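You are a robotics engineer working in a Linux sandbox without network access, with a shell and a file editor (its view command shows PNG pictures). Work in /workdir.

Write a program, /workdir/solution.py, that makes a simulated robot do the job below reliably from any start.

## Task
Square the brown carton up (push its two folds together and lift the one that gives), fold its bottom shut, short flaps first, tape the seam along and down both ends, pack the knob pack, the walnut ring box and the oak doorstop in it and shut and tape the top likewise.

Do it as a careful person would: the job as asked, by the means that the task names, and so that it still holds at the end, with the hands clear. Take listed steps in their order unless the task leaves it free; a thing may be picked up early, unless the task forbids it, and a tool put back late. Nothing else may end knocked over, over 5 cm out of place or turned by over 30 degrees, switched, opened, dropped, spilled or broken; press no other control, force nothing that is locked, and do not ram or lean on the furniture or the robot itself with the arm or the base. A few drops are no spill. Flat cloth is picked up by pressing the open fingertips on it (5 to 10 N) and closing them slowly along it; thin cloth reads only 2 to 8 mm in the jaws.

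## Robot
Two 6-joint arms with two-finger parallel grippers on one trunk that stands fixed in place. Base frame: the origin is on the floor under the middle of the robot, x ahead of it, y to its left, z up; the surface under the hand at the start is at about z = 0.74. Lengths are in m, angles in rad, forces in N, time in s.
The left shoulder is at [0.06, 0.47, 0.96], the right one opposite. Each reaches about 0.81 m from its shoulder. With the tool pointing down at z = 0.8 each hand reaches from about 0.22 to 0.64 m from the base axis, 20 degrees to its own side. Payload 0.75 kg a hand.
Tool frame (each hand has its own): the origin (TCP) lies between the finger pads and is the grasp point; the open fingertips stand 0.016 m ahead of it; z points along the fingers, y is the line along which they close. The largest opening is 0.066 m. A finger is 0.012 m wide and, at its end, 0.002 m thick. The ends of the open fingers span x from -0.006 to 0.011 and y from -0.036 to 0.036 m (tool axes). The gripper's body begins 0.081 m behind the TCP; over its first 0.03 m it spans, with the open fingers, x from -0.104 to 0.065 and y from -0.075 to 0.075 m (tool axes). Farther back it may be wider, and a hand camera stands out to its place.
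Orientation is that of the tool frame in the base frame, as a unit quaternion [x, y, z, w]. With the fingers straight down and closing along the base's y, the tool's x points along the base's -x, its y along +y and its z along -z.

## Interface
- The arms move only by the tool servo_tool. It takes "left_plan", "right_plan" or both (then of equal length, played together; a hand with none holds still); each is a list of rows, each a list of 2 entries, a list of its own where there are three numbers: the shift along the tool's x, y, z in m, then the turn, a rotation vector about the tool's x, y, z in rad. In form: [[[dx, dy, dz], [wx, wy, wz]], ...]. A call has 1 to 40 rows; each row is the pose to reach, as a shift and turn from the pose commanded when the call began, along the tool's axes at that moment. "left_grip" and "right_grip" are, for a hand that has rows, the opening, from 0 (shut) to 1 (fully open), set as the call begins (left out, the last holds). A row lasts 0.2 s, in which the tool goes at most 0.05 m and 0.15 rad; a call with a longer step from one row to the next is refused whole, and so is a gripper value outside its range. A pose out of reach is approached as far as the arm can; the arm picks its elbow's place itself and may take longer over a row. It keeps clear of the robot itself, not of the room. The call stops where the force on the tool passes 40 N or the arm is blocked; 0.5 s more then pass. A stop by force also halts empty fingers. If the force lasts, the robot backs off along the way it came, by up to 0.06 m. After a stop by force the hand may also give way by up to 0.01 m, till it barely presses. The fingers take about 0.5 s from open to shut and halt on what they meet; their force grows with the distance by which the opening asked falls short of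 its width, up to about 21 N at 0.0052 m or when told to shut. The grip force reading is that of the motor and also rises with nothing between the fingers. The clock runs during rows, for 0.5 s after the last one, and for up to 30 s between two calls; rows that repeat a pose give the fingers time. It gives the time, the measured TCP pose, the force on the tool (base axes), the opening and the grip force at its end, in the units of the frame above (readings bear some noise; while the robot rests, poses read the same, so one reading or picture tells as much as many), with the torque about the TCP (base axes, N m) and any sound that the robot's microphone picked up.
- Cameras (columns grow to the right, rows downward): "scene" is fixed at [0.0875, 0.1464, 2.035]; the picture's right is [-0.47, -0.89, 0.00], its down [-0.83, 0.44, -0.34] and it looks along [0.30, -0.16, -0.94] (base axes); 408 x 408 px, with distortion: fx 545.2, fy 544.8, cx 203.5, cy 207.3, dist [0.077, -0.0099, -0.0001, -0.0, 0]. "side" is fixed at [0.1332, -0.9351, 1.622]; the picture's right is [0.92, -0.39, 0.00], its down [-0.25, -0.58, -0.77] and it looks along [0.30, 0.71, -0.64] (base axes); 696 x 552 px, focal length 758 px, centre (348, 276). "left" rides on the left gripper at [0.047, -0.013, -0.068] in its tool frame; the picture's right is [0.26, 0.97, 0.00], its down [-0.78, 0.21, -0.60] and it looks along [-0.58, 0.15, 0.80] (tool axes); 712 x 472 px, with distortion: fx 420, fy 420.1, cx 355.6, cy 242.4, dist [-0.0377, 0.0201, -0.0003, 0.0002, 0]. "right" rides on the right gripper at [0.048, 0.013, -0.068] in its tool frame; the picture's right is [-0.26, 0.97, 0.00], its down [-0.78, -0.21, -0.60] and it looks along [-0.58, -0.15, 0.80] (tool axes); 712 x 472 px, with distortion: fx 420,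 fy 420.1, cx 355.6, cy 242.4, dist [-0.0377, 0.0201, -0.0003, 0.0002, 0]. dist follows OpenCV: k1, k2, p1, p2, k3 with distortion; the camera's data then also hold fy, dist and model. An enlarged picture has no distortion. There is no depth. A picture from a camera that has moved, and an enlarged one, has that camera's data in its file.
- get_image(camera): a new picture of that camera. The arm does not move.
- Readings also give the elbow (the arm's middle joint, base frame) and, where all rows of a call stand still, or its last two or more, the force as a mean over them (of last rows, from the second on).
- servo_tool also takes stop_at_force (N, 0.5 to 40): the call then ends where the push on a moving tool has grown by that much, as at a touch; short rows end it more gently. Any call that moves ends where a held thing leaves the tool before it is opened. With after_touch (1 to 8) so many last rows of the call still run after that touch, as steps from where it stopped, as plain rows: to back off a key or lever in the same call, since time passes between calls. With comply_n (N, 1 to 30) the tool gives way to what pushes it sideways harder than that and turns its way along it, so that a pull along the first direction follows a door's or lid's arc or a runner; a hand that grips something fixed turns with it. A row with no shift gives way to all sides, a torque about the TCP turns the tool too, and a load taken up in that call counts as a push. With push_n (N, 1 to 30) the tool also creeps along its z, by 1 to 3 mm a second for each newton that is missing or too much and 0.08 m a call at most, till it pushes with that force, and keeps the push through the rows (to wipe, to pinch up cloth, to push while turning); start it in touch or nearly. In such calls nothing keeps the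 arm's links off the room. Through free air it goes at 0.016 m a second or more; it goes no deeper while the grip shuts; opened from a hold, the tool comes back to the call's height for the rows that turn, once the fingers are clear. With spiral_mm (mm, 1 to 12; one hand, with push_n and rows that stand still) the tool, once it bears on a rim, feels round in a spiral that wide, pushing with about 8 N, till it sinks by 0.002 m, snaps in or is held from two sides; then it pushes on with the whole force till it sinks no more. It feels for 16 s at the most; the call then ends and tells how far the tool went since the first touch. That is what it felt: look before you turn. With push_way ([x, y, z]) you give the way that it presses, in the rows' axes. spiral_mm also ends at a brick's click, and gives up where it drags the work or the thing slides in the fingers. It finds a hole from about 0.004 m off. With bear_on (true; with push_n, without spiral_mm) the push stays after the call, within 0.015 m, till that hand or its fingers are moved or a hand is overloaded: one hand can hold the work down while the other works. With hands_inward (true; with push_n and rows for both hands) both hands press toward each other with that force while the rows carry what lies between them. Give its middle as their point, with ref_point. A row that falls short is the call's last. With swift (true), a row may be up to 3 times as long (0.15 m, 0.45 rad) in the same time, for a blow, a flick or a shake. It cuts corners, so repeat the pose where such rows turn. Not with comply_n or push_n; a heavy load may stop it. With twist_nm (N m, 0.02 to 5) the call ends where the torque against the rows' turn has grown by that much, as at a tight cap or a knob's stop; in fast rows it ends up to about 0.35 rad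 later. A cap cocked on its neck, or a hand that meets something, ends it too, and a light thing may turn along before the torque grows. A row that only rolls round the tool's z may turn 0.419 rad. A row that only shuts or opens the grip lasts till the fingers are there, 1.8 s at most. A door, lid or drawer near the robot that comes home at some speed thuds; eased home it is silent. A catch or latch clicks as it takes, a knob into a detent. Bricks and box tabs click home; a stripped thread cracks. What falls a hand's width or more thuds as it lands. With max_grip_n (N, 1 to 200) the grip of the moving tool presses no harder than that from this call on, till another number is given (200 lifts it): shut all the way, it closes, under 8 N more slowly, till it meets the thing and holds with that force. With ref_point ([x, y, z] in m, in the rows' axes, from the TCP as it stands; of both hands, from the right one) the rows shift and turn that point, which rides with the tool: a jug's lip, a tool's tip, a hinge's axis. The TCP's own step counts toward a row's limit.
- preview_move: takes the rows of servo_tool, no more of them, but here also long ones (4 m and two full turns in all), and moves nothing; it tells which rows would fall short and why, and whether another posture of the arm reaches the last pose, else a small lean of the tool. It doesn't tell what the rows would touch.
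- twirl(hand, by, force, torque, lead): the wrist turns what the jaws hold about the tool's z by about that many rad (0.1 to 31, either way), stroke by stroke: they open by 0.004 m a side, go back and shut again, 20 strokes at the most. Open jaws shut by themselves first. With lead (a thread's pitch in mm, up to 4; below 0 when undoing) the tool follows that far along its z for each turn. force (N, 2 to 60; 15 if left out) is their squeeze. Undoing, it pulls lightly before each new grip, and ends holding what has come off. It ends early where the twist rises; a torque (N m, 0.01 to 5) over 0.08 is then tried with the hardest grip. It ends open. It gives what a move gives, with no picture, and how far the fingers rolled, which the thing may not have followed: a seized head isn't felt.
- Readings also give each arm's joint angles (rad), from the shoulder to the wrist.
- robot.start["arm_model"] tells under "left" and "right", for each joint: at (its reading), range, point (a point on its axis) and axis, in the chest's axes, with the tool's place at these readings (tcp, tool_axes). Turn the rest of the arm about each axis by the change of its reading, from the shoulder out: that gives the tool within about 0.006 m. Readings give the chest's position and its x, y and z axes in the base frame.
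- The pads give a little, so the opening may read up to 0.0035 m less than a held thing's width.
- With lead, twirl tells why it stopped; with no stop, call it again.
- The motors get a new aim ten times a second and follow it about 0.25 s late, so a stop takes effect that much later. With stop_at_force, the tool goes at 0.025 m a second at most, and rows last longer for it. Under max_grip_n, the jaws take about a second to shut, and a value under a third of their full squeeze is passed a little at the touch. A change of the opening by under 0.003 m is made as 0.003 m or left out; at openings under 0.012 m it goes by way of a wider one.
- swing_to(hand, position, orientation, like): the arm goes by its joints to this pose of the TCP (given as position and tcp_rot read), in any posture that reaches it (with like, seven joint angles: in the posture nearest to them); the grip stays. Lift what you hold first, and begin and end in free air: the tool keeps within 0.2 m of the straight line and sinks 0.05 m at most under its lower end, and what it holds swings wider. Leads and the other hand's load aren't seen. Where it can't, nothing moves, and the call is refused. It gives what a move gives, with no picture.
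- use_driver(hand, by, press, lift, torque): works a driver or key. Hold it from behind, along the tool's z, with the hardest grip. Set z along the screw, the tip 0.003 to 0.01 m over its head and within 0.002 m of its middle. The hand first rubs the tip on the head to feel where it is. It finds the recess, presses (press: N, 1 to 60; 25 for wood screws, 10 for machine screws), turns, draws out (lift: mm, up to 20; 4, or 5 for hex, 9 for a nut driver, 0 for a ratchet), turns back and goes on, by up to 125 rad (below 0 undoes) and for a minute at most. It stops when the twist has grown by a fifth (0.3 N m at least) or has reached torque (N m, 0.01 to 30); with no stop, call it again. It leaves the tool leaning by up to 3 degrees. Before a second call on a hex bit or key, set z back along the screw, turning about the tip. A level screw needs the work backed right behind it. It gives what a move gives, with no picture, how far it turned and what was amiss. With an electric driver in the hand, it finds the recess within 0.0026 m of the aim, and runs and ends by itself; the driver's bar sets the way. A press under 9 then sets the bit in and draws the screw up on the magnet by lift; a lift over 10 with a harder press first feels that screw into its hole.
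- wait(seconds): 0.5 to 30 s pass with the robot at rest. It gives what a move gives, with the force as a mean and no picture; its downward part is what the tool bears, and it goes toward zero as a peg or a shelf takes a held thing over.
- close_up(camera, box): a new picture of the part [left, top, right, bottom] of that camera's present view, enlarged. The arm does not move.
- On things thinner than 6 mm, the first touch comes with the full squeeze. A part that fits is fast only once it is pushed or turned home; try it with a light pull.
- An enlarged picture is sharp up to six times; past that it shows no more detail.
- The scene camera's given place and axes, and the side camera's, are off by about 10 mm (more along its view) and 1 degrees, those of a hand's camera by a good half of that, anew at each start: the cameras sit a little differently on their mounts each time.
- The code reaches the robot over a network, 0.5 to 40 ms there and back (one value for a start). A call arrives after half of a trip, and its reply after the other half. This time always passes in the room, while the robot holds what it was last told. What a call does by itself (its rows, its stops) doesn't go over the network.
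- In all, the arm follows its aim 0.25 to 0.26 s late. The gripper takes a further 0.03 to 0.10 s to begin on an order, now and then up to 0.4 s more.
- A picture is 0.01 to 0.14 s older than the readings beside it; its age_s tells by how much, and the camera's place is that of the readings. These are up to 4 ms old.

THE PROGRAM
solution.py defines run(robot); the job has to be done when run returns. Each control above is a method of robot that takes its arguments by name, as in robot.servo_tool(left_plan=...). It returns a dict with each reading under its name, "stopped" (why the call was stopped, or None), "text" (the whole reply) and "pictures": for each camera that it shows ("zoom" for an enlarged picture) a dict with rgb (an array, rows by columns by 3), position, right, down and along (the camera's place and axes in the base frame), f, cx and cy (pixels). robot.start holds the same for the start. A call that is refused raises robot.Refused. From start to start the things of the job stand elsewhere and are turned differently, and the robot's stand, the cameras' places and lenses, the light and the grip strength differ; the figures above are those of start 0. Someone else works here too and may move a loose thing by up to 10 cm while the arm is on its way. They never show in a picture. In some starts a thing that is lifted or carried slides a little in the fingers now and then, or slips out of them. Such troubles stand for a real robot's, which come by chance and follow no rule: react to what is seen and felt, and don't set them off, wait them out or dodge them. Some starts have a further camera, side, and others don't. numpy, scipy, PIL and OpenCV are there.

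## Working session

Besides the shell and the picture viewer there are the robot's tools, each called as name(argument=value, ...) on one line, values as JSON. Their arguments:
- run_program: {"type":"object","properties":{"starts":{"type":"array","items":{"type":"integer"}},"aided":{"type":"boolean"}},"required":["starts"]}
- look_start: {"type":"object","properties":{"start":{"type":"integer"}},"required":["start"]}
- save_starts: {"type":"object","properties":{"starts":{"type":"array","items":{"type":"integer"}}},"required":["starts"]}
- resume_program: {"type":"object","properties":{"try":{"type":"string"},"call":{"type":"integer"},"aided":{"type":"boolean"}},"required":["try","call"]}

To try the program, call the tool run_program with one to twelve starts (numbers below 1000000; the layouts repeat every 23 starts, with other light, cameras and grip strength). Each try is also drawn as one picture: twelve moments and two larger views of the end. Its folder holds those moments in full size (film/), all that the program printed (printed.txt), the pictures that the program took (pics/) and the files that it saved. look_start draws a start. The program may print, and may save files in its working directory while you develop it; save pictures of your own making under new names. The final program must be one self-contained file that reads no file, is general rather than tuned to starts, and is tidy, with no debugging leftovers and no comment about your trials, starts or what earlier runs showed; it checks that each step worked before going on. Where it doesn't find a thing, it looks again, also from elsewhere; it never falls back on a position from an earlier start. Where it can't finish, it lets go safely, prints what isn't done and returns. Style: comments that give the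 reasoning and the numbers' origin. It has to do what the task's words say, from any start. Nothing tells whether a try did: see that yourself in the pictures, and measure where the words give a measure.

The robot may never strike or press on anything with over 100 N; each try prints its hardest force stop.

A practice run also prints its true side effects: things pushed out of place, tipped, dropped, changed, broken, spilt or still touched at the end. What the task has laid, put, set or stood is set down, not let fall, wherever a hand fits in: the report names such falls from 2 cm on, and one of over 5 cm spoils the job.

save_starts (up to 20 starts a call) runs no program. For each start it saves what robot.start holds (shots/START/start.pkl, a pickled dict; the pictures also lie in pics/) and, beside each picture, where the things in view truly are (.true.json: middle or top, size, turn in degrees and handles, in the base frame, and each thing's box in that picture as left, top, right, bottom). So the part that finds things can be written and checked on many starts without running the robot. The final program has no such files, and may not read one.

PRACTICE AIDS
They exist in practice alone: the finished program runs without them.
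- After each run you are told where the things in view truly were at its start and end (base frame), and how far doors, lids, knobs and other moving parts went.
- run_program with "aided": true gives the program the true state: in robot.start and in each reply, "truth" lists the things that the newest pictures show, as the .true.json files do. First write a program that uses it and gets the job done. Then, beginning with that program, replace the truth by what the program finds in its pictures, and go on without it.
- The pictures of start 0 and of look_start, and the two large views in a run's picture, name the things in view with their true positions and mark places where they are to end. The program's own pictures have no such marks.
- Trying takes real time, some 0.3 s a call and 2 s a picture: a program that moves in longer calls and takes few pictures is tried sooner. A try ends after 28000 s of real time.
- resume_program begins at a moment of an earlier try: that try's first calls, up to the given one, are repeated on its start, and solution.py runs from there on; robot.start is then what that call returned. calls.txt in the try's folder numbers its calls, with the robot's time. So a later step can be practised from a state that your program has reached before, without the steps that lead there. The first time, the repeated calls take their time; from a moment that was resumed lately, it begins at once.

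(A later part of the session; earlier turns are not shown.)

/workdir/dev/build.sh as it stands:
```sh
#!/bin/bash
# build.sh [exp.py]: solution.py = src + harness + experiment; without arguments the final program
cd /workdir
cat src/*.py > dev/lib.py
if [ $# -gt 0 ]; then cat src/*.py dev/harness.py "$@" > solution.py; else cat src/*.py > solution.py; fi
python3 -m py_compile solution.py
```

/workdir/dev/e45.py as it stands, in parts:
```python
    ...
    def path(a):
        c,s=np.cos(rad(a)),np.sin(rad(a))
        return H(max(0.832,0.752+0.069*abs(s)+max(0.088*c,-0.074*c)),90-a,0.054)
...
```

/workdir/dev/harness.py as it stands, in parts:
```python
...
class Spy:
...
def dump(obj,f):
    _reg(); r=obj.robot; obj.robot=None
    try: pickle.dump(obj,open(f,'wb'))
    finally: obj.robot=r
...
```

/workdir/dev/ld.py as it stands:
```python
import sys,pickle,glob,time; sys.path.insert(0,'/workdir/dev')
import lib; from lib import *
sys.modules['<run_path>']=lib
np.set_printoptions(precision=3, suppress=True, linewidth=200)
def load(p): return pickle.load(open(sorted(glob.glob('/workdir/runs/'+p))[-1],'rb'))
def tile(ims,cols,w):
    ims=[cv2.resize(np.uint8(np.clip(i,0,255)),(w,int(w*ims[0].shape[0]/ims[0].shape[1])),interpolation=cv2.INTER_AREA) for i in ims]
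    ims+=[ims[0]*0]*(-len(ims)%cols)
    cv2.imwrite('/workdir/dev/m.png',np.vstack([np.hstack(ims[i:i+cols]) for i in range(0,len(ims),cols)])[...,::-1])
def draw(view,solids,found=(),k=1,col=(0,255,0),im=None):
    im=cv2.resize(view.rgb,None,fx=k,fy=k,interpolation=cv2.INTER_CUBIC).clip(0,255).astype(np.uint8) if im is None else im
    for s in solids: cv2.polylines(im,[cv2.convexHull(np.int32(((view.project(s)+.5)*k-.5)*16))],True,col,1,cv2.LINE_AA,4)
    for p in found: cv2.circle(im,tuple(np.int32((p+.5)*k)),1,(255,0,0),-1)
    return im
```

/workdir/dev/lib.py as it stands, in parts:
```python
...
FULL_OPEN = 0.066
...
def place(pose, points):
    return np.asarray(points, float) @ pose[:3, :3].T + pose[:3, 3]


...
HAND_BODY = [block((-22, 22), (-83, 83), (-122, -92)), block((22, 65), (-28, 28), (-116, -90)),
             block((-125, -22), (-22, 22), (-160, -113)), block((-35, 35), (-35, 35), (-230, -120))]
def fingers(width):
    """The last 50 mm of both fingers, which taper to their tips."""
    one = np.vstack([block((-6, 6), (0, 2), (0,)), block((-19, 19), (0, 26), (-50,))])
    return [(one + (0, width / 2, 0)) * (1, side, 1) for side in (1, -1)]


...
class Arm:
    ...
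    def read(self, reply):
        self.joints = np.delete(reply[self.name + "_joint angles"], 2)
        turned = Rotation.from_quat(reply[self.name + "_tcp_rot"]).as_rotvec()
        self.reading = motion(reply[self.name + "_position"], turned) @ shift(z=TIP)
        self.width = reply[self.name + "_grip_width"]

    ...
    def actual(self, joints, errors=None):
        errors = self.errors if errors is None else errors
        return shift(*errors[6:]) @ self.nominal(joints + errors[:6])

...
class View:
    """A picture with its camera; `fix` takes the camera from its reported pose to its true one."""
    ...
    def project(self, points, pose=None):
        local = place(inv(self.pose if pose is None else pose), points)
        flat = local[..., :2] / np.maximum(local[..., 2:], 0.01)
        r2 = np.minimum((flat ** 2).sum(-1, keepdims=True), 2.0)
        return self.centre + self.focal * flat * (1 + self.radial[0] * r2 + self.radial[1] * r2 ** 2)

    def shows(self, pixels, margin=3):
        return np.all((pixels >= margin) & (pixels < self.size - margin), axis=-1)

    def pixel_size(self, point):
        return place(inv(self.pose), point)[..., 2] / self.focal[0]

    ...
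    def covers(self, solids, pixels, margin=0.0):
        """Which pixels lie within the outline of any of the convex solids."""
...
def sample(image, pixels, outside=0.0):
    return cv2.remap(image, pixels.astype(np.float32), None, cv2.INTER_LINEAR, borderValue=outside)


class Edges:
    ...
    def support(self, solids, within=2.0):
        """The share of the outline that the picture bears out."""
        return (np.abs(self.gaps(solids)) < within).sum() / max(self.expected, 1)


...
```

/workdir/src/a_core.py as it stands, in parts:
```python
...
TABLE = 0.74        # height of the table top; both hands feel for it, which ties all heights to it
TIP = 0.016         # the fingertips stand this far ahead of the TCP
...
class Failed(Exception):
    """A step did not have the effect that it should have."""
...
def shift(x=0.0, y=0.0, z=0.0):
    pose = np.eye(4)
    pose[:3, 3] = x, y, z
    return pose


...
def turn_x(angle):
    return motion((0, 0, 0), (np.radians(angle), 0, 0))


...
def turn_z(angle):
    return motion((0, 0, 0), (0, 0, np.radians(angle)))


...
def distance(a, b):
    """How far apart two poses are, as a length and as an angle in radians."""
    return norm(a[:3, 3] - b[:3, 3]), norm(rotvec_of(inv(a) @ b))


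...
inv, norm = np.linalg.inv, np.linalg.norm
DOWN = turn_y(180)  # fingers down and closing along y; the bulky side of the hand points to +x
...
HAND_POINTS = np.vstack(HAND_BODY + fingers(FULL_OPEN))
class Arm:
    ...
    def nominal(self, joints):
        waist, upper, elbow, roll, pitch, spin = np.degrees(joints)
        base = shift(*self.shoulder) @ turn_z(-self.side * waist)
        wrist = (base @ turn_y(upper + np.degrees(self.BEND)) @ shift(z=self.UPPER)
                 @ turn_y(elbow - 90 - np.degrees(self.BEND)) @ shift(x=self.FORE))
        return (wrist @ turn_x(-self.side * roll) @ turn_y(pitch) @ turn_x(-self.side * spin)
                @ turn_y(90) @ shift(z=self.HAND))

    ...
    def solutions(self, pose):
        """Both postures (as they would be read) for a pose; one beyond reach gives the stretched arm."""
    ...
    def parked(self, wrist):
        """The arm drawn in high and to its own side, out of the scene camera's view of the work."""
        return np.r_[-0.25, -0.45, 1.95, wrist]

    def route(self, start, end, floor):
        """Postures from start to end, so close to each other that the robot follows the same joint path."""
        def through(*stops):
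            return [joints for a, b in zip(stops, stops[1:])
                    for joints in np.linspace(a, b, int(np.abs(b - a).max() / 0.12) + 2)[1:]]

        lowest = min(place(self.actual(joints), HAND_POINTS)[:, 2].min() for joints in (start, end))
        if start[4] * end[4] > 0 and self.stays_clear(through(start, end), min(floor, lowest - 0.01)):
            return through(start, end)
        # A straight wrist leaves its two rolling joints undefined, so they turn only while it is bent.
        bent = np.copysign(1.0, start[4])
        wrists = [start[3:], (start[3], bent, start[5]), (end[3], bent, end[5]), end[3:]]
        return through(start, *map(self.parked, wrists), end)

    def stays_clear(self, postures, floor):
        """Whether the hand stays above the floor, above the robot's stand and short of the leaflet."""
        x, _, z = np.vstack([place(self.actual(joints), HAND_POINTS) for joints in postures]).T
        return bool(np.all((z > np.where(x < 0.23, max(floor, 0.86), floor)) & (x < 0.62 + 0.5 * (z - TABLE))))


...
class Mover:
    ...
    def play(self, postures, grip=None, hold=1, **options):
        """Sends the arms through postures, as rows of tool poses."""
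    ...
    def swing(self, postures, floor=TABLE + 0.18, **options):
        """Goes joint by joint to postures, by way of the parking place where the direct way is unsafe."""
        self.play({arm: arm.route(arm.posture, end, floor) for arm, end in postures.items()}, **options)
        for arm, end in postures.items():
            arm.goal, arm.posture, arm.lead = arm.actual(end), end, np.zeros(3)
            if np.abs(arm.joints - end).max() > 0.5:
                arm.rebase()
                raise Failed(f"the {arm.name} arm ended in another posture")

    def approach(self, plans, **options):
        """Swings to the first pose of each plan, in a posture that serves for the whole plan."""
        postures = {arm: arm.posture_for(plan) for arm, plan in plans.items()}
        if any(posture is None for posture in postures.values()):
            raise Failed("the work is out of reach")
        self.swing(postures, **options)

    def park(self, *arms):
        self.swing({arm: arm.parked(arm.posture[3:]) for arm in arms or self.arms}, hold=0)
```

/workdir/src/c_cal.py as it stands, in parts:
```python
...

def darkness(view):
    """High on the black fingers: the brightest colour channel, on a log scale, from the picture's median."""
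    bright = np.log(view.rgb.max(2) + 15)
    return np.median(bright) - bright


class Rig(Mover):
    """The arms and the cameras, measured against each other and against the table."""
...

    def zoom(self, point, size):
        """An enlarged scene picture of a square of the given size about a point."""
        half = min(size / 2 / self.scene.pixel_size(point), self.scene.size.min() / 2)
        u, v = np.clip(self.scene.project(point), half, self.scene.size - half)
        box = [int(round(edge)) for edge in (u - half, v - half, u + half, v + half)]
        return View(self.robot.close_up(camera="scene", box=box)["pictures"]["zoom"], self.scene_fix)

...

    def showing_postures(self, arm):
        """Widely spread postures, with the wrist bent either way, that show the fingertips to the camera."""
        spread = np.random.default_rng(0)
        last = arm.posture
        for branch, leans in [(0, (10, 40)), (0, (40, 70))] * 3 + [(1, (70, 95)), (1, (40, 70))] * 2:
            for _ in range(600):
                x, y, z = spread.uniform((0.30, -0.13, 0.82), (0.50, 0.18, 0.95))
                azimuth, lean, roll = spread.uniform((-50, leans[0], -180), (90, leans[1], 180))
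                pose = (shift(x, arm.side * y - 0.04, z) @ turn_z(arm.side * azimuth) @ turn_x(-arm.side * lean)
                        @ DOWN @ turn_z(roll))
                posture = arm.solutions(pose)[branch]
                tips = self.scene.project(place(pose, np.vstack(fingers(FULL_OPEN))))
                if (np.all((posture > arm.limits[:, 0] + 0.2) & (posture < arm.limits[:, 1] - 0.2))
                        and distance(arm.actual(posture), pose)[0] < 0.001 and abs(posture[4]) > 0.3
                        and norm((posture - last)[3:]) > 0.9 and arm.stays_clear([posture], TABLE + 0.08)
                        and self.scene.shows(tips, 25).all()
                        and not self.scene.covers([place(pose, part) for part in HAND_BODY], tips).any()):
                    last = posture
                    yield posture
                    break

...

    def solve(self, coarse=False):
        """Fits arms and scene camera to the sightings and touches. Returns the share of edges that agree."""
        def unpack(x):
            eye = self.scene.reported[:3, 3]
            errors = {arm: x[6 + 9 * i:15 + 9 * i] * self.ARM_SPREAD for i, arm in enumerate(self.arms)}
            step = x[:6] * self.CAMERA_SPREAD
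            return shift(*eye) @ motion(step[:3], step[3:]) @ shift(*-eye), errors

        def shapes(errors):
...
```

```bash
cd /workdir; for f in e10 e12 e14 e15 e20; do echo "# $f"; cat dev/$f.py; done
```

```text
# e10
START=13
def run(robot):
    b=Bot(robot)
    c=A(0.39,-0.09,0.74); t=rad(18); u=rad(36)
    RL=frame([0,-np.sin(t),-np.cos(t)],[1,0,0]); RR=frame([0,np.sin(u),-np.cos(u)],[-1,0,0])
    tip=lambda p,R:(p-R[:,2]*0.016,R)
    l=c+A(0,0.095,0); r=c+A(0,-0.225,0)
    print(reach('left',*tip(l,RL)))
    b.move(left=tip(l+A(0,0.02,0.12),RL),right=tip(r+A(0,-0.02,0.12),RR),lg_=0,rg=0)
    b.goto(left=tip(l+A(0,0.02,0.015),RL),right=tip(r+A(0,-0.02,0.015),RR),it=1); b.show('pre')
    L,R=b.cmd['left'][0]+A(0,0,-0.016),b.cmd['right'][0]+A(0,0,-0.014)
    b.move(left=(L,None),right=(R,None),step=0.004,hold=1); b.show('down')
    b.pic('side')
    L,R=L+A(0,-0.018,0),R+A(0,0.028,0)
    b.move(left=(L,None),right=(R,None),step=0.005,hold=1); b.show('clamp'); b.car()
    b.pic('left'); b.pic('right'); b.pic('side')
    for i in range(6):
        R=R+A(0,0.005,0.004 if i<4 else 0); L=L+A(-0.002,-0.003,0)
        b.move(left=(L,None),right=(R,None),step=0.005,hold=1); b.show('sq'); b.car()
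        if b.T('brown carton left wall')['now']>8: break
    b.save()
# e12
START=13
def run(robot):
    b=Bot(robot,('019_start13',15))
    b.pic('side')
    L,R=b.cmd['left'][0],b.cmd['right'][0]
    b.show('0')
    for i in range(8):
        R=R+A(0,0.004,0.010); L=L+A(-0.001,-0.001,0.001)
        b.move(left=(L,None),right=(R,None),step=0.005,hold=1); b.show('sq'); b.car()
        if b.T('brown carton left wall')['now']>12: break
    b.pic('side')
    b.save()
# e14
START=13
def run(robot):
    b=Bot(robot,('021_start13',24))
    b.pic('side')
    pl,RL=b.cmd['left']; t=rad(52); R2=frame([0,-np.sin(t),-np.cos(t)],[1,0,0])
    tipL=pl+RL[:,2]*0.016+A(0.012,0.012,0.008)
    b.move(left=(tipL-R2[:,2]*0.016,R2),turn=0.08,hold=1); b.show('lean'); b.car()
    p=b.pose('right')[0]; t0=rad(b.T('brown carton left wall')['now']); r=0.1265
    H=p-r*A(0,-np.cos(t0),np.sin(t0))
    for th in (70,85,95,105,115):
        q=H+r*A(0,-np.cos(rad(th)),np.sin(rad(th)))
        d=unit(A(0,0.19+0.13*np.cos(rad(th)),-0.13*np.sin(rad(th))))
        q=q+d*0.011+A(-0.004,0,0.004)
        b.move(right=(q,None),step=0.008,hold=1); b.show(f'{th}',['right']); b.car()
    b.pic('side')
    for th in (100,85,70,55,40):
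        q=H+r*A(0,-np.cos(rad(th)),np.sin(rad(th)))+A(0,-0.01,0.0)
        b.move(right=(q,None),step=0.008,hold=1); b.car(th)
    b.call('wait',seconds=10); b.car()
    b.save()
# e15
START=13
def run(robot):
    b=Bot(robot,('022_start13',32))
    b.pic('side')
    b.move(left=(b.pose('left')[0]+A(0,0.08,0.08),None)); b.car()
    b.move(left=(A(0.35,0.2,1.0),None)); b.car()
    p=b.pose('right')[0]; t0=rad(b.T('brown carton left wall')['now']); r=0.1265
    H=p-r*A(0,-np.cos(t0),np.sin(t0))
    for top in (140,155):
        for th in range(125,top+1,15):
            q=H+r*A(0,-np.cos(rad(th)),np.sin(rad(th)))+A(0,0,-0.005)
            b.move(right=(q,None),step=0.008,hold=1); b.show(f'{th}',['right']); b.car()
        b.move(right=[(H+r*A(0,-np.cos(rad(th)),np.sin(rad(th)))+A(0,-0.004*(top-th)/30,0),None) for th in range(top,64,-5)],step=0.008,hold=2); b.car('rel')
        if top==140: b.move(right=[(H+r*A(0,-np.cos(rad(th)),np.sin(rad(th)))+A(0,0,-0.003),None) for th in range(70,120,5)],step=0.008); b.car('again')
    b.pic('side')
    b.save()
# e20
START=13
def run(robot):
    b=Bot(robot,('023_start13',38))
    b.pic('side')
    C=A(0.385,-0.089,0.808); E=A(0.345,-0.06,0.853)
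    def hands(C,phi,back=0,sp=0):
        out={}
        for h,s in(('left',1),('right',-1)):
            Q=Ry(phi); S=Rz(-s*sp); R=Q@S@Ry(rad(-62))@DOWN
            out[h]=(C+Q@(A(-0.048,s*0.096,0)+S@A(-0.038-back,0,0.004)),R)
        return out
    b.move(right=(b.cmd['right'][0]+A(0,-0.04,0.08),None))
    jmove(b,right=(A(0.25,-0.1,0.95),DOWN),rg=1); b.move(right=[(A(0.25,-0.1,0.875),None),(A(0.345,-0.1,0.875),None),(A(0.32,-0.1,0.96),None)],step=0.015); b.car()
    c=b.T('brown carton'); C=A(c['centre'][0],c['centre'][1]-0.007,0.808)
    UP={h:A(0,0,0,0,1.5,0) for h in b.cmd}
    jmove(b,**hands(C+A(0,0,0.17),0,0.03),lg_=0.6,rg=0.6,like=UP); print(joints(b.last,'left'),joints(b.last,'right'))
    b.move(**hands(C+A(0,0,0.07),0,0.06))
    b.goto(**hands(C+A(0,0,0.02),0,0.05),it=1); b.show('pre'); b.car()
    off={h:b.cmd[h][0]-hands(C+A(0,0,0.02),0,0.05)[h][0] for h in b.cmd}
    def mv(L,**k): return b.move(**{h:[(w[h][0]+off[h],w[h][1]) for w in L] for h in b.cmd},**k)
    mv([hands(C,0)],step=0.015,hold=1); b.show('in'); b.car()
    mv([hands(C,0)],lg_=0,rg=0,hold=3); b.show('shut'); b.car(); b.pic('side')
    L=[]
    for p in range(0,91,5):
        f=p/90; c=C+(E-C)*f; c[2]=0.74+0.113*np.sin(rad(p))+0.068*np.cos(rad(p))+0.025
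        L.append(hands(c,rad(p),0,rad(15)*f))
    mv(L,hold=1); b.show('turned'); b.car(); b.pic('side')
    mv([hands(E,rad(90),0,rad(15))],step=0.006,hold=1); b.show('down'); b.car()
    mv([hands(E,rad(90),0,0.05)],step=0.006,hold=1)
    mv([hands(E,rad(90),0,0.05)],lg_=0.5,rg=0.5,hold=2)
    b.move(**{h:(b.cmd[h][0]+A(0,s*0.0,0.05),Ry(rad(-28))@b.cmd[h][1]) for h,s in(('left',1),('right',-1))}); b.car()
    b.pic('side')
    b.save()
```

```bash
cd /workdir; for f in e13 e38 e39 e43; do echo "# $f"; cat dev/$f.py; done; cat runs/066_start17/printed.txt | tail -20
```

```text
# e13
START=13
def run(robot):
    b=Bot(robot,('020_start13',20))
    L,R=b.cmd['left'][0],b.cmd['right'][0]
    p=b.pose('right')[0]; t0=rad(15.3); r=0.1265
    H=p-r*A(0,-np.cos(t0),np.sin(t0)); off=R-p
    for th in (25,35,45,55,65,75,85,92,98):
        k=max(0.35,1-(th-15)/60)
        q=H+r*A(0,-np.cos(rad(th)),np.sin(rad(th)))
        d=unit(A(0,0.19+0.13*np.cos(rad(th)),-0.13*np.sin(rad(th))))
        q=q+d*0.032*k+A(-0.008*k,0,0.007)
        b.move(left=(L,None),right=(q,None),step=0.008,hold=1); b.show(f'{th}',['right']); b.car()
    b.pic('side')
    b.move(left=(b.pose('left')[0]+A(0,0.015,0.02),None),right=(b.pose('right')[0]+A(0,-0.04,0.03),None),hold=3); b.car()
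    b.call('wait',seconds=10); b.car()
    b.pic('side'); b.pic('scene')
    b.save()
# e38
START=13
def run(robot):
    b=Bot(robot,('050_start13',110))
    C=A(0.3785,-0.0345,0.902); Y=Rz(rad(-32)); b.pic('scene')
    g=Gun(b); bias=A(0,0.003,0.024)
    def go(x,z,phi,free=(0,1,0),n=0,step=0.008,dz=None):
        P=A(x,0,z)
        for i in range(n+1):
            c=P+bias
            if dz is not None: c[2]=z+dz
            b.move(right=g.pose(C+Y@c,phi,Y),step=step,turn=0.06,hold=1); e=(P-Y.T@(g.now()-C))*A(*free)
            bias[:]=np.clip(bias+0.8*e,-0.03,0.03)
            if np.abs(e).max()<0.003: break
        g.show('%.2f'%(A(*b.last['right_torque'])@Y[:,1]),C,Y)
    go(0.085,-0.012,-62)
    go(0.112,0.024,-50,(1,1,1),3); go(0.085,0.024,-35,(1,1,1),2)
    go(0.085,0.015,-30,dz=-0.011); 
    go(0.045,0.015,-15,(1,1,0),dz=-0.011); b.car(); b.zoomat('scene',C,0.3)
    L=Trk(b); L.go([fhand(C,Y,'left',0.08,0.025,58,0.01),fhand(C,Y,'left',0.018,0.025,50,0.0)],step=0.01); L.go(fhand(C,Y,'left',0.018,-0.015,50,0.0),step=0.008); b.car(); b.show('',['left'])
    go(-0.02,0.015,0,(1,1,0),dz=-0.011); go(-0.088,0.015,25,(1,1,0),dz=-0.011); b.car(); b.zoomat('scene',C,0.3)
    bias[2]=0.012
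    go(-0.1,0.022,45,(1,1,1),1); go(-0.122,0.01,60,(1,1,1),1); go(-0.122,-0.018,68,(1,1,1),2); go(-0.085,-0.018,68); b.zoomat('side',C,0.4)
    go(-0.085,-0.05,68); b.car(); b.zoomat('side',C,0.4); b.zoomat('scene',C,0.3)
    go(-0.095,-0.05,50,(0,1,1)); go(-0.1,-0.05,35,(0,1,1));  b.zoomat('side',C,0.4); b.zoomat('scene',C,0.3)
    go(-0.1,-0.05,25); b.car()
    go(-0.15,-0.04,25);  b.zoomat('side',C,0.4); b.zoomat('scene',C,0.3)
    go(-0.15,0.06,10); go(-0.1,0.1,0); b.car()
    b.move(right=(A(0.42,-0.38,1.1),b.cmd['right'][1]),left=(b.cmd['left'][0]+A(0,0.25,0.2),None)); b.zoomat('side',C,0.3); b.zoomat('scene',C,0.3); b.car()
    b.save()
# e39
START=13
def run(robot):
    b=Bot(robot,('051_start13',128))
    C=A(0.3785,-0.0345,0.902); Y=Rz(rad(-32)); b.pic('scene')
    g=Gun(b); bias=A(-0.004,0.003,0.016)
    def go(x,z,phi,free=(0,1,0),n=0,step=0.008,dz=None):
        P=A(x,0,z)
        for i in range(n+1):
            c=P+bias
            if dz is not None: c[2]=z+dz
            b.move(right=g.pose(C+Y@c,phi,Y),step=step,turn=0.06,hold=1); e=(P-Y.T@(g.now()-C))*A(*free)
            bias[:]=np.clip(bias+0.8*e,-0.03,0.03)
            if np.abs(e).max()<0.003: break
        g.show('%.2f'%(A(*b.last['right_torque'])@Y[:,1]),C,Y)
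    b.move(left=(b.cmd['left'][0]+Y@A(-0.008,0,-0.015),None),step=0.008,hold=1); b.show('',['left'])
    go(-0.075,-0.018,68); b.car()
    go(-0.075,-0.045,68); b.car(); b.zoomat('side',C+Y@A(-0.1,0,-0.03),0.2); b.zoomat('scene',C+Y@A(-0.1,0,-0.03),0.2)
    go(-0.095,-0.045,50,(0,1,1)); go(-0.1,-0.045,35,(0,1,1)); b.zoomat('side',C+Y@A(-0.1,0,-0.03),0.2)
    go(-0.1,-0.045,25); b.car(); b.zoomat('side',C+Y@A(-0.1,0,-0.03),0.2)
    go(-0.135,-0.045,25);  b.zoomat('side',C+Y@A(-0.1,0,-0.03),0.2)
    go(-0.145,-0.045,60); b.zoomat('side',C+Y@A(-0.1,0,-0.03),0.2); b.zoomat('scene',C+Y@A(-0.1,0,-0.03),0.2)
    go(-0.15,0.06,10); go(-0.1,0.1,0); b.car()
    b.move(right=(A(0.42,-0.38,1.1),b.cmd['right'][1]),left=(b.cmd['left'][0]+A(0,0.25,0.2),None)); b.zoomat('scene',C+Y@A(-0.1,0,-0.03),0.2); b.car()
    b.save()
# e43
START=13
def run(robot):
    b=Bot(robot,('059_start13',161)); b.pic('scene')
    C,yaw=box(b); C[2]=0.83; print(C,yaw)
    H=lambda z,th,d: rollhands(A(C[0],C[1],z),yaw,th,d)
    jmove(b,**H(0.95,90,0.11),like=NEG,lg_=0.35,rg=0.35); b.pic('scene'); print(joints(b.last,'left'),joints(b.last,'right'))
    T=Trk(b); T.go(H(0.85,90,0.09),gain=0.8); T.settle(H(0.828,90,0.082),1); b.show(); b.pic('side')
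    T.go(H(0.828,90,0.054),step=0.006); b.show(); b.car('sq')
    for h in SH: T.bias[h][2]=0.006
    def path(a):
        c,s=np.cos(rad(a)),np.sin(rad(a))
        return H(0.752+0.099*abs(s)+max(0.088*c,-0.074*c),90-a,0.054)
    T.go(path(0),step=0.01); b.car()
    for k in range(4):
        r=T.go([path(a) for a in np.linspace(45*k,45*k+45,10)[1:]],step=0.015,turn=0.1); b.pic('side'); b.show(); b.car(k)
        if r['stopped']: b.save(); return
    T.go(H(0.815,-90,0.054),step=0.005); b.car(); b.show()
    T.go(H(0.82,-90,0.1),step=0.008); b.car()
    T.go(H(0.98,-90,0.17)); b.pic('side'); b.zoomat('scene',C,0.35); b.car()
    b.save()
25 PLAY row 3 (row 3: the arm can't take that pose from this posture; short by 0.019 m and 0.105 rad)
    left 32 53 plan [-0.25   -0.45    1.95   -0.2961  0.0475  1.9922] read [-0.269 -0.447  1.96   0.009  0.03   1.717]
row 3 (row 3: the arm can't take that pose from this posture; short by 0.019 m and 0.105 rad)
```

View /workdir/start0/pics/000_side.png

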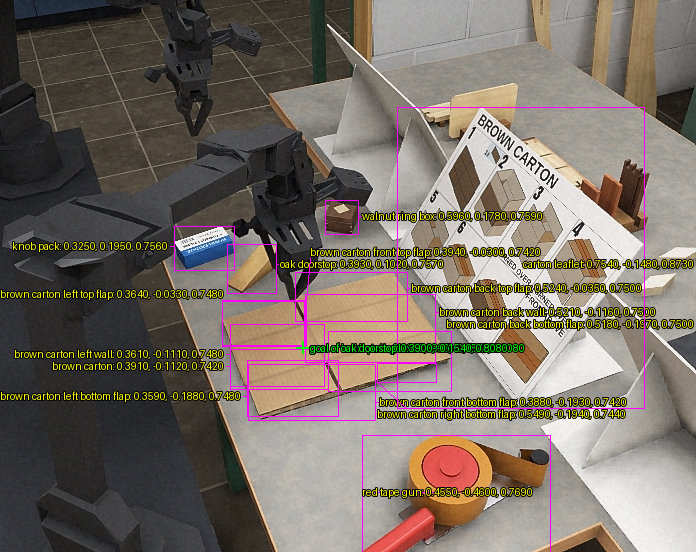

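```bash
cd /workdir; cat > /tmp/c1.py <<'E'
exec(open('/workdir/dev/ld.py').read())
g=load('066*/rig.pkl'); print(len(g.sightings))
ims=[]
for arm,j,trim,v in g.sightings:
    pose=arm.actual(j)@trim
    tips=[place(pose,f) for f in fingers(FULL_OPEN)]; body=[place(pose,b) for b in HAND_BODY]
    print(v.size,v.pixel_size(pose[:3,3]))
    im=draw(v,tips); im=draw(v,body,col=(255,255,0),im=im); ims.append(im)
tile(ims,3,500)
E
python3 /tmp/c1.py
```

```text
6
[408 408] 0.0004945155706964828
[408 408] 0.0004916131337058479
[408 408] 0.0004899743205890003
[408 408] 0.0004898579772467608
[408 408] 0.0004977461578215477
[408 408] 0.0004911657235188297
```

View /workdir/dev/m.png

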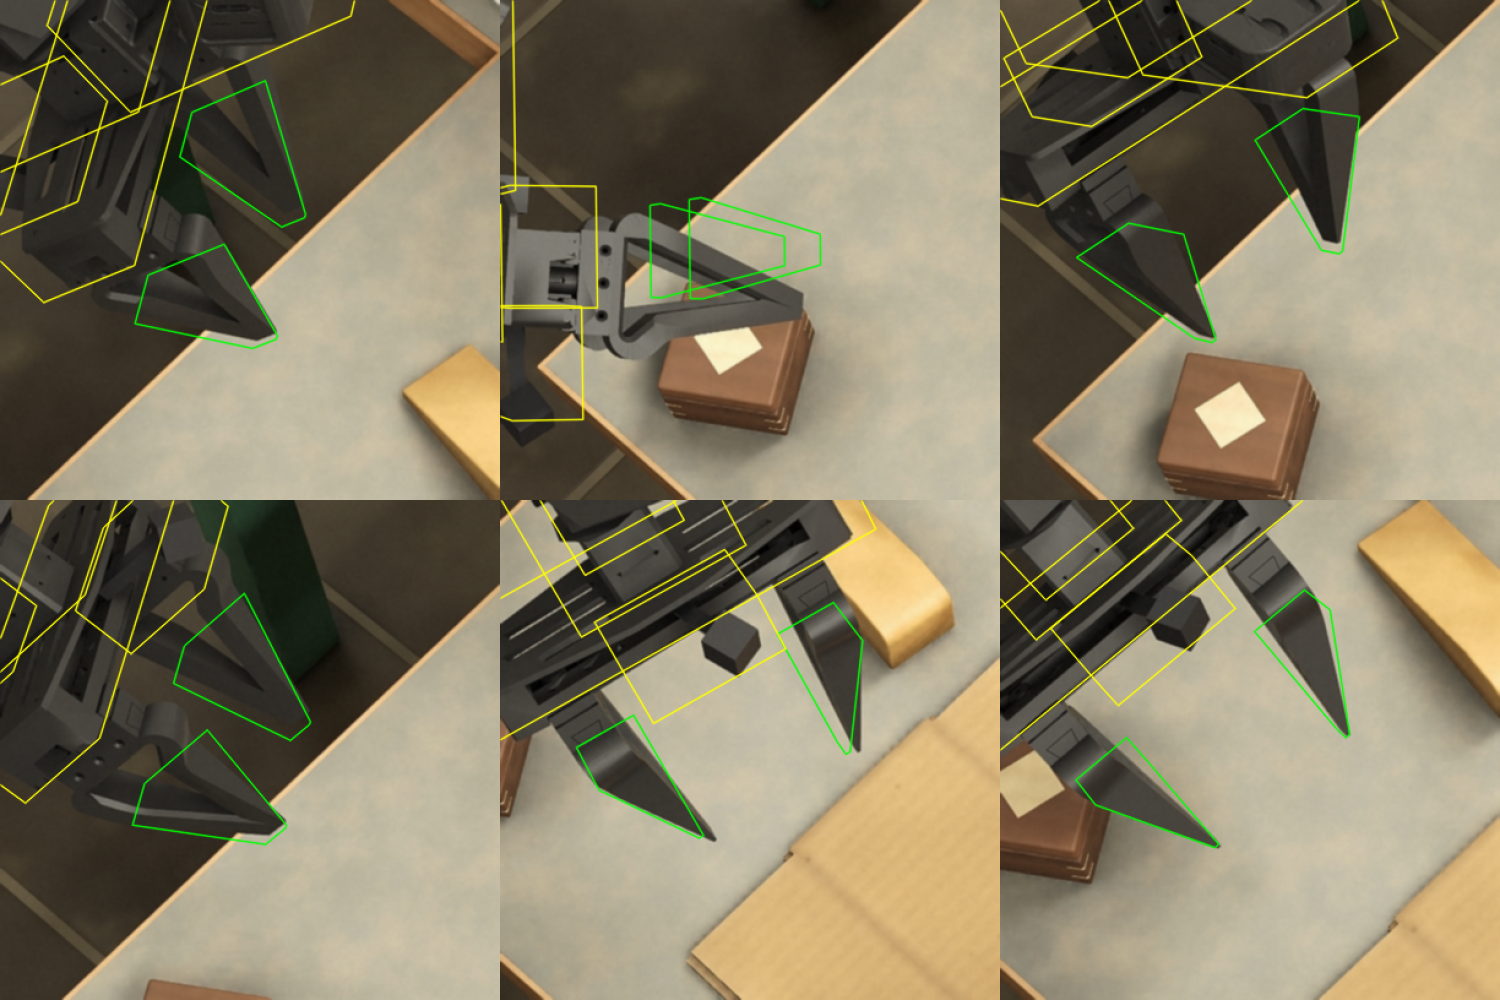

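```bash
cd /workdir; python3 - <<'E'
import re
s=open('src/a_core.py').read()
old=s[s.index("    def route(self, start, end, floor):"):s.index("    def stays_clear")]
new='''    def route(self, start, end, floor):
        """Postures from start to end, so close to each other that the robot follows the same joint path."""
        def through(*stops):
            return [joints for a, b in zip(stops, stops[1:])
                    for joints in np.linspace(a, b, int(np.abs(b - a).max() / 0.12) + 2)[1:]]

        lowest = min(place(self.actual(joints), HAND_POINTS)[:, 2].min() for joints in (start, end))
        if self.stays_clear(through(start, end), min(floor, lowest - 0.01)):
            return through(start, end)
        return through(start, self.parked(start[3:]), self.parked(end[3:]), end)

'''
s=s.replace(old,new)
s=s.replace('''        self.play({arm: arm.route(arm.posture, end, floor) for arm, end in postures.items()}, **options)
''','''        for arm, end in postures.items():
            if arm.posture[4] * end[4] < 0:
                self.bend_over(arm, end)
        self.play({arm: arm.route(arm.posture, end, floor) for arm, end in postures.items()}, **options)
''')
s=s.replace('''    def approach(self, plans''','''    def bend_over(self, arm, end):
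        """Bends the wrist to its other side. Rows of poses cannot lead through a straight wrist."""
        before, after = (arm.parked((end[3], np.copysign(0.5, joints[4]), end[5])) for joints in (arm.posture, end))
        self.swing({arm: before}, hold=0)
        tcp = arm.nominal(after) @ shift(z=-TIP)
        arm.read(self.robot.swing_to(hand=arm.name, position=tcp[:3, 3].tolist(), like=np.insert(after, 2, 0).tolist(),
                                     orientation=Rotation.from_matrix(tcp[:3, :3]).as_quat().tolist()))
        arm.command, arm.posture = arm.nominal(after), after

    def approach(self, plans''')
open('src/a_core.py','w').write(s)
s=open('src/c_cal.py').read()
old=s[s.index("    def showing_postures"):s.index("    def solve(")]
new='''    def showing_postures(self, arm, backdrop):
        """Widely spread postures, with the wrist bent either way, that show the fingertips against a light ground."""
        light = cv2.erode(backdrop.rgb.max(2), np.ones((9, 9)))
        table = np.median(sample(light, backdrop.project(TABLE_PATCH)))
        spread = np.random.default_rng(0)
        last = arm.posture
        for branch, leans in [(0, (10, 40)), (0, (40, 70))] * 3 + [(1, (65, 95)), (1, (30, 80))] * 2:
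            for _ in range(1500):
                x, y, z = spread.uniform((0.28, -0.18, 0.82), (0.52, 0.22, 0.96))
                azimuth, lean, roll = spread.uniform((-50, leans[0], -180), (90, leans[1], 180))
                pose = (shift(x, arm.side * y - 0.04, z) @ turn_z(arm.side * azimuth) @ turn_x(-arm.side * lean)
                        @ DOWN @ turn_z(roll))
                tips = backdrop.project(place(pose, np.vstack(fingers(FULL_OPEN))))
                if not backdrop.shows(tips, 20).all() or sample(light, tips[None]).min() < 0.6 * table:
                    continue
                posture = arm.solutions(pose)[branch]
                if (np.all((posture > arm.limits[:, 0] + 0.2) & (posture < arm.limits[:, 1] - 0.2))
                        and distance(arm.actual(posture), pose)[0] < 0.001 and abs(posture[4]) > 0.4
                        and norm((posture - last)[3:]) > 0.9 and arm.stays_clear([posture], TABLE + 0.08)
                        and not backdrop.covers([place(pose, part) for part in HAND_BODY], tips).any()):
                    last = posture
                    yield posture
                    break

    def calibrate(self):
        """Shows each hand to the scene camera in ten postures and solves for all errors."""
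        self.swing({arm: arm.parked(arm.posture[3:]) for arm in self.arms}, grip=1.0)
        backdrop = self.overview()
        for arm in self.arms:
            for posture in self.showing_postures(arm, backdrop):
                self.swing({arm: posture}, floor=TABLE + 0.08, hold=2)
                view = self.zoom(place(arm.pose, (0, 0, -0.02)), 0.2)
                self.sightings.append((arm, arm.joints, inv(arm.nominal(arm.joints)) @ arm.reading, view))
            self.park(arm)
        if self.solve(coarse=True) < 0.5:
            raise Failed("the fingertips are not seen where the arms put them")

'''
s=s.replace(old,new)
s=s.replace('''    def zoom(self, point, size):''','''    def overview(self):
        return View(self.robot.get_image(camera="scene")["pictures"]["scene"], self.scene_fix)

    def zoom(self, point, size):''')
s=s.replace('''def darkness(view):''','''# The part of the table where the work is done; most of it is bare at any time.
TABLE_PATCH = np.dstack([*np.meshgrid(np.linspace(0.30, 0.60, 30), np.linspace(-0.35, 0.25, 60)), np.full((60, 30), TABLE)])


def darkness(view):''')
open('src/c_cal.py','w').write(s)
E
cat > dev/x1.py <<'E'
def run(robot):
    R=Spy(robot); g=Rig(R); g.hv={}
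    try:
        t=time.time(); g.calibrate(); print(g.unknowns)
    except Failed as e: print(e)
    print(len(g.sightings),R.n,time.time()-t)
    g.full=g.overview(); g.z=g.zoom(np.array([0.43,-0.07,0.75]),0.6); g.truth=dict(R.T)
    dump(g,'rig.pkl')
E
dev/build.sh dev/x1.py
```

```text
(no output)
```

run_program(starts=[17,4,1], aided=true)

```text
start 17: the program ran to its end; ended at 139 s after 46 calls; force stops 0; side effects: none; picture: runs/067_start17/film.png
truly, at the start (base frame, m): brown carton middle [0.412, -0.168, 0.742], turned -92.0 degrees; knob pack middle [0.593, -0.142, 0.756], turned 108.0 degrees; brown carton inside top [0.37, -0.167, 0.808], turned -92.0 degrees; walnut ring box middle [0.308, 0.076, 0.759], turned 121.0 degrees; oak doorstop middle [0.498, 0.006, 0.757], turned -101.0 degrees; brown carton right top flap middle [0.482, -0.331, 0.744], turned to -0.0 degrees (shut 90.0, open 0.0); brown carton back top flap middle [0.488, -0.302, 0.75], turned to 0.0 degrees (shut 90.0, open 0.0); red tape gun middle [0.468, -0.485, 0.769], turned 1.0 degrees; brown carton right wall middle [0.405, -0.328, 0.744], turned to 2.0 degrees (shut 90.0, open 0.0); brown carton back wall middle [0.406, -0.298, 0.75], turned to 178.0 degrees (shut 90.0, open 0.0); brown carton right bottom flap middle [0.328, -0.325, 0.744], turned to -0.0 degrees (shut 90.0, open 0.0); brown carton back bottom flap middle [0.325, -0.295, 0.75], turned to 0.0 degrees (shut 90.0, open 0.0); brown carton front top flap middle [0.493, -0.172, 0.742], turned to 0.0 degrees (shut 90.0, open 0.0); brown carton left top flap middle [0.49, -0.142, 0.748], turned to 0.0 degrees (shut 90.0, open 0.0); carton leaflet middle [0.75, -0.249, 0.873],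 turned -89.0 degrees; brown carton left wall middle [0.413, -0.138, 0.748], turned to 2.0 degrees (shut 90.0, open 0.0)
truly, at the end (base frame, m): brown carton middle [0.412, -0.168, 0.742], turned -92.0 degrees; knob pack middle [0.593, -0.142, 0.756], turned 108.0 degrees; brown carton inside top [0.37, -0.167, 0.808], turned -92.0 degrees; walnut ring box middle [0.308, 0.076, 0.759], turned 121.0 degrees; oak doorstop middle [0.498, 0.006, 0.757], turned -101.0 degrees
truly, parts that move: brown carton right top flap turns from 90 (shut) to 0 (open) degrees: -0 at the start, -0 to -0 on the way, -0 at the end; brown carton back top flap turns from 90 (shut) to 0 (open) degrees: 0 at the start, 0 to 0 on the way, 0 at the end; brown carton right wall turns from 90 (shut) to 0 (open) degrees: 2 at the start, 2 to 2 on the way, 2 at the end; brown carton back wall turns from 90 (shut) to 0 (open) degrees: 178 at the start, 178 to 178 on the way, 178 at the end; brown carton right bottom flap turns from 90 (shut) to 0 (open) degrees: -0 at the start, -0 to -0 on the way, -0 at the end; brown carton back bottom flap turns from 90 (shut) to 0 (open) degrees: 0 at the start, 0 to 0 on the way, 0 at the end; brown carton front top flap turns from 90 (shut) to 0 (open) degrees: 0 at the start, 0 to 0 on the way, 0 at the end; brown carton left top flap turns from 90 (shut) to 0 (open) degrees: 0 at the start, 0 to 0 on the way, 0 at the end
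the fingertips are not seen where the arms put them
17 44 144.38553261756897

start 4: the program ran to its end; ended at 164 s after 51 calls; force stops 0; side effects: none; picture: runs/067_start4/film.png
truly, at the start (base frame, m): brown carton middle [0.466, -0.102, 0.742], turned -105.0 degrees; knob pack middle [0.434, 0.086, 0.756], turned 160.0 degrees; brown carton inside top [0.426, -0.091, 0.808], turned -105.0 degrees; walnut ring box middle [0.313, -0.013, 0.759], turned -89.0 degrees; oak doorstop middle [0.51, 0.171, 0.757], turned 7.0 degrees; brown carton back bottom flap middle [0.354, -0.206, 0.75], turned to 0.0 degrees (shut 90.0, open 0.0); brown carton back wall middle [0.432, -0.227, 0.75], turned to 178.0 degrees (shut 90.0, open 0.0); brown carton left bottom flap middle [0.4, -0.052, 0.748], turned to 0.0 degrees (shut 90.0, open 0.0); brown carton back top flap middle [0.511, -0.249, 0.75], turned to 0.0 degrees (shut 90.0, open 0.0); brown carton front bottom flap middle [0.388, -0.08, 0.742], turned to 0.0 degrees (shut 90.0, open 0.0); brown carton left wall middle [0.474, -0.073, 0.748], turned to 2.0 degrees (shut 90.0, open 0.0); brown carton front top flap middle [0.545, -0.123, 0.742], turned to 0.0 degrees (shut 90.0, open 0.0); brown carton left top flap middle [0.549, -0.093, 0.748], turned to 0.0 degrees (shut 90.0, open 0.0); red tape gun middle [0.458, -0.458, 0.769], turned 14.0 degrees; carton leaflet middle [0.751, -0.161, 0.873], turned -92.0 degrees
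truly, at the end (base frame, m): brown carton middle [0.466, -0.102, 0.742], turned -105.0 degrees; knob pack middle [0.434, 0.086, 0.756], turned 160.0 degrees; brown carton inside top [0.426, -0.091, 0.808], turned -105.0 degrees; walnut ring box middle [0.313, -0.013, 0.759], turned -89.0 degrees; oak doorstop middle [0.51, 0.171, 0.757], turned 7.0 degrees
truly, parts that move: brown carton back bottom flap turns from 90 (shut) to 0 (open) degrees: 0 at the start, 0 to 0 on the way, 0 at the end; brown carton back wall turns from 90 (shut) to 0 (open) degrees: 178 at the start, 178 to 178 on the way, 178 at the end; brown carton left bottom flap turns from 90 (shut) to 0 (open) degrees: 0 at the start, 0 to 0 on the way, 0 at the end; brown carton back top flap turns from 90 (shut) to 0 (open) degrees: 0 at the start, 0 to 0 on the way, 0 at the end; brown carton front bottom flap turns from 90 (shut) to 0 (open) degrees: 0 at the start, 0 to 0 on the way, 0 at the end; brown carton left wall turns from 90 (shut) to 0 (open) degrees: 2 at the start, 2 to 2 on the way, 2 at the end; brown carton front top flap turns from 90 (shut) to 0 (open) degrees: 0 at the start, 0 to 0 on the way, 0 at the end; brown carton left top flap turns from 90 (shut) to 0 (open) degrees: 0 at the start, 0 to 0 on the way, 0 at the end
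the fingertips are not seen where the arms put them
18 49 166.1595437526703

start 1: the program ran to its end; ended at 159 s after 52 calls; force stops 0; side effects: none; picture: runs/067_start1/film.png
truly, at the start (base frame, m): brown carton middle [0.457, -0.094, 0.742], turned -110.0 degrees; knob pack middle [0.571, 0.137, 0.756], turned 24.0 degrees; brown carton inside top [0.417, -0.079, 0.808], turned -110.0 degrees; walnut ring box middle [0.362, 0.078, 0.759], turned 71.0 degrees; oak doorstop middle [0.395, 0.205, 0.757], turned -154.0 degrees; brown carton back bottom flap middle [0.335, -0.187, 0.75], turned to 0.0 degrees (shut 90.0, open 0.0); brown carton back wall middle [0.412, -0.216, 0.75], turned to 178.0 degrees (shut 90.0, open 0.0); brown carton right bottom flap middle [0.329, -0.217, 0.744], turned to -0.0 degrees (shut 90.0, open 0.0); brown carton right wall middle [0.401, -0.244, 0.744], turned to 2.0 degrees (shut 90.0, open 0.0); brown carton left bottom flap middle [0.394, -0.039, 0.748], turned to 0.0 degrees (shut 90.0, open 0.0); brown carton back top flap middle [0.488, -0.244, 0.75], turned to 0.0 degrees (shut 90.0, open 0.0); brown carton front bottom flap middle [0.38, -0.066, 0.742], turned to 0.0 degrees (shut 90.0, open 0.0); brown carton right top flap middle [0.474, -0.271, 0.744], turned to -0.0 degrees (shut 90.0, open 0.0); brown carton left wall middle [0.467, -0.066, 0.748], turned to 2.0 degrees (shut 90.0, open 0.0); brown carton front top flap middle [0.533, -0.122, 0.742], turned to 0.0 degrees (shut 90.0, open 0.0); brown carton left top flap middle [0.54, -0.092, 0.748], turned to 0.0 degrees (shut 90.0, open 0.0)
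truly, at the end (base frame, m): brown carton middle [0.457, -0.094, 0.742], turned -110.0 degrees; knob pack middle [0.571, 0.137, 0.756], turned 24.0 degrees; brown carton inside top [0.417, -0.079, 0.808], turned -110.0 degrees; walnut ring box middle [0.362, 0.078, 0.759], turned 71.0 degrees; oak doorstop middle [0.395, 0.205, 0.757], turned -154.0 degrees
truly, parts that move: brown carton back bottom flap turns from 90 (shut) to 0 (open) degrees: 0 at the start, 0 to 0 on the way, 0 at the end; brown carton back wall turns from 90 (shut) to 0 (open) degrees: 178 at the start, 178 to 178 on the way, 178 at the end; brown carton right bottom flap turns from 90 (shut) to 0 (open) degrees: -0 at the start, -0 to -0 on the way, -0 at the end; brown carton right wall turns from 90 (shut) to 0 (open) degrees: 2 at the start, 2 to 2 on the way, 2 at the end; brown carton left bottom flap turns from 90 (shut) to 0 (open) degrees: 0 at the start, 0 to 0 on the way, 0 at the end; brown carton back top flap turns from 90 (shut) to 0 (open) degrees: 0 at the start, 0 to 0 on the way, 0 at the end; brown carton front bottom flap turns from 90 (shut) to 0 (open) degrees: 0 at the start, 0 to 0 on the way, 0 at the end; brown carton right top flap turns from 90 (shut) to 0 (open) degrees: -0 at the start, -0 to -0 on the way, -0 at the end
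the fingertips are not seen where the arms put them
19 50 165.94799256324768
```

```bash
cd /workdir; cat > /tmp/c1.py <<'E'
exec(open('/workdir/dev/ld.py').read())
g=load(sys.argv[1]+'/rig.pkl'); print(len(g.sightings))
t=time.time(); print(g.solve(True),time.time()-t); print(g.unknowns)
ims=[]
for (arm,j,trim,v),e in zip(g.sightings,g.edges):
    pose=arm.actual(j)@trim
    tips=[place(pose,f) for f in fingers(FULL_OPEN)]; body=[place(pose,b) for b in HAND_BODY]
    print(e.expected,len(e.found),round(e.support(tips,1.0),2),end='; ')
    ims.append(draw(v,tips,e.found)[50:-50,50:-50])
tile(ims,5,308)
E
python3 /tmp/c1.py 067_start4
```

```text
18
0.4740754845272968 4.211668014526367
[ 0.366  0.342 -1.844  0.03  -0.214 -0.106  1.441 -0.684  0.259  0.277 -0.847  0.265 -0.766  0.55  -0.598  0.532  0.279  1.959 -0.699  0.669  1.894  0.547 -0.755  1.704]
55 54 0.45; 81 72 0.62; 55 50 0.64; 76 62 0.5; 78 70 0.5; 77 65 0.39; 74 64 0.42; 79 50 0.23; 43 33 0.56; 74 51 0.14; 43 35 0.53; 68 62 0.69; 57 44 0.67; 74 60 0.41; 66 60 0.67; 72 51 0.29; 67 63 0.3; 74 52 0.54; 
```

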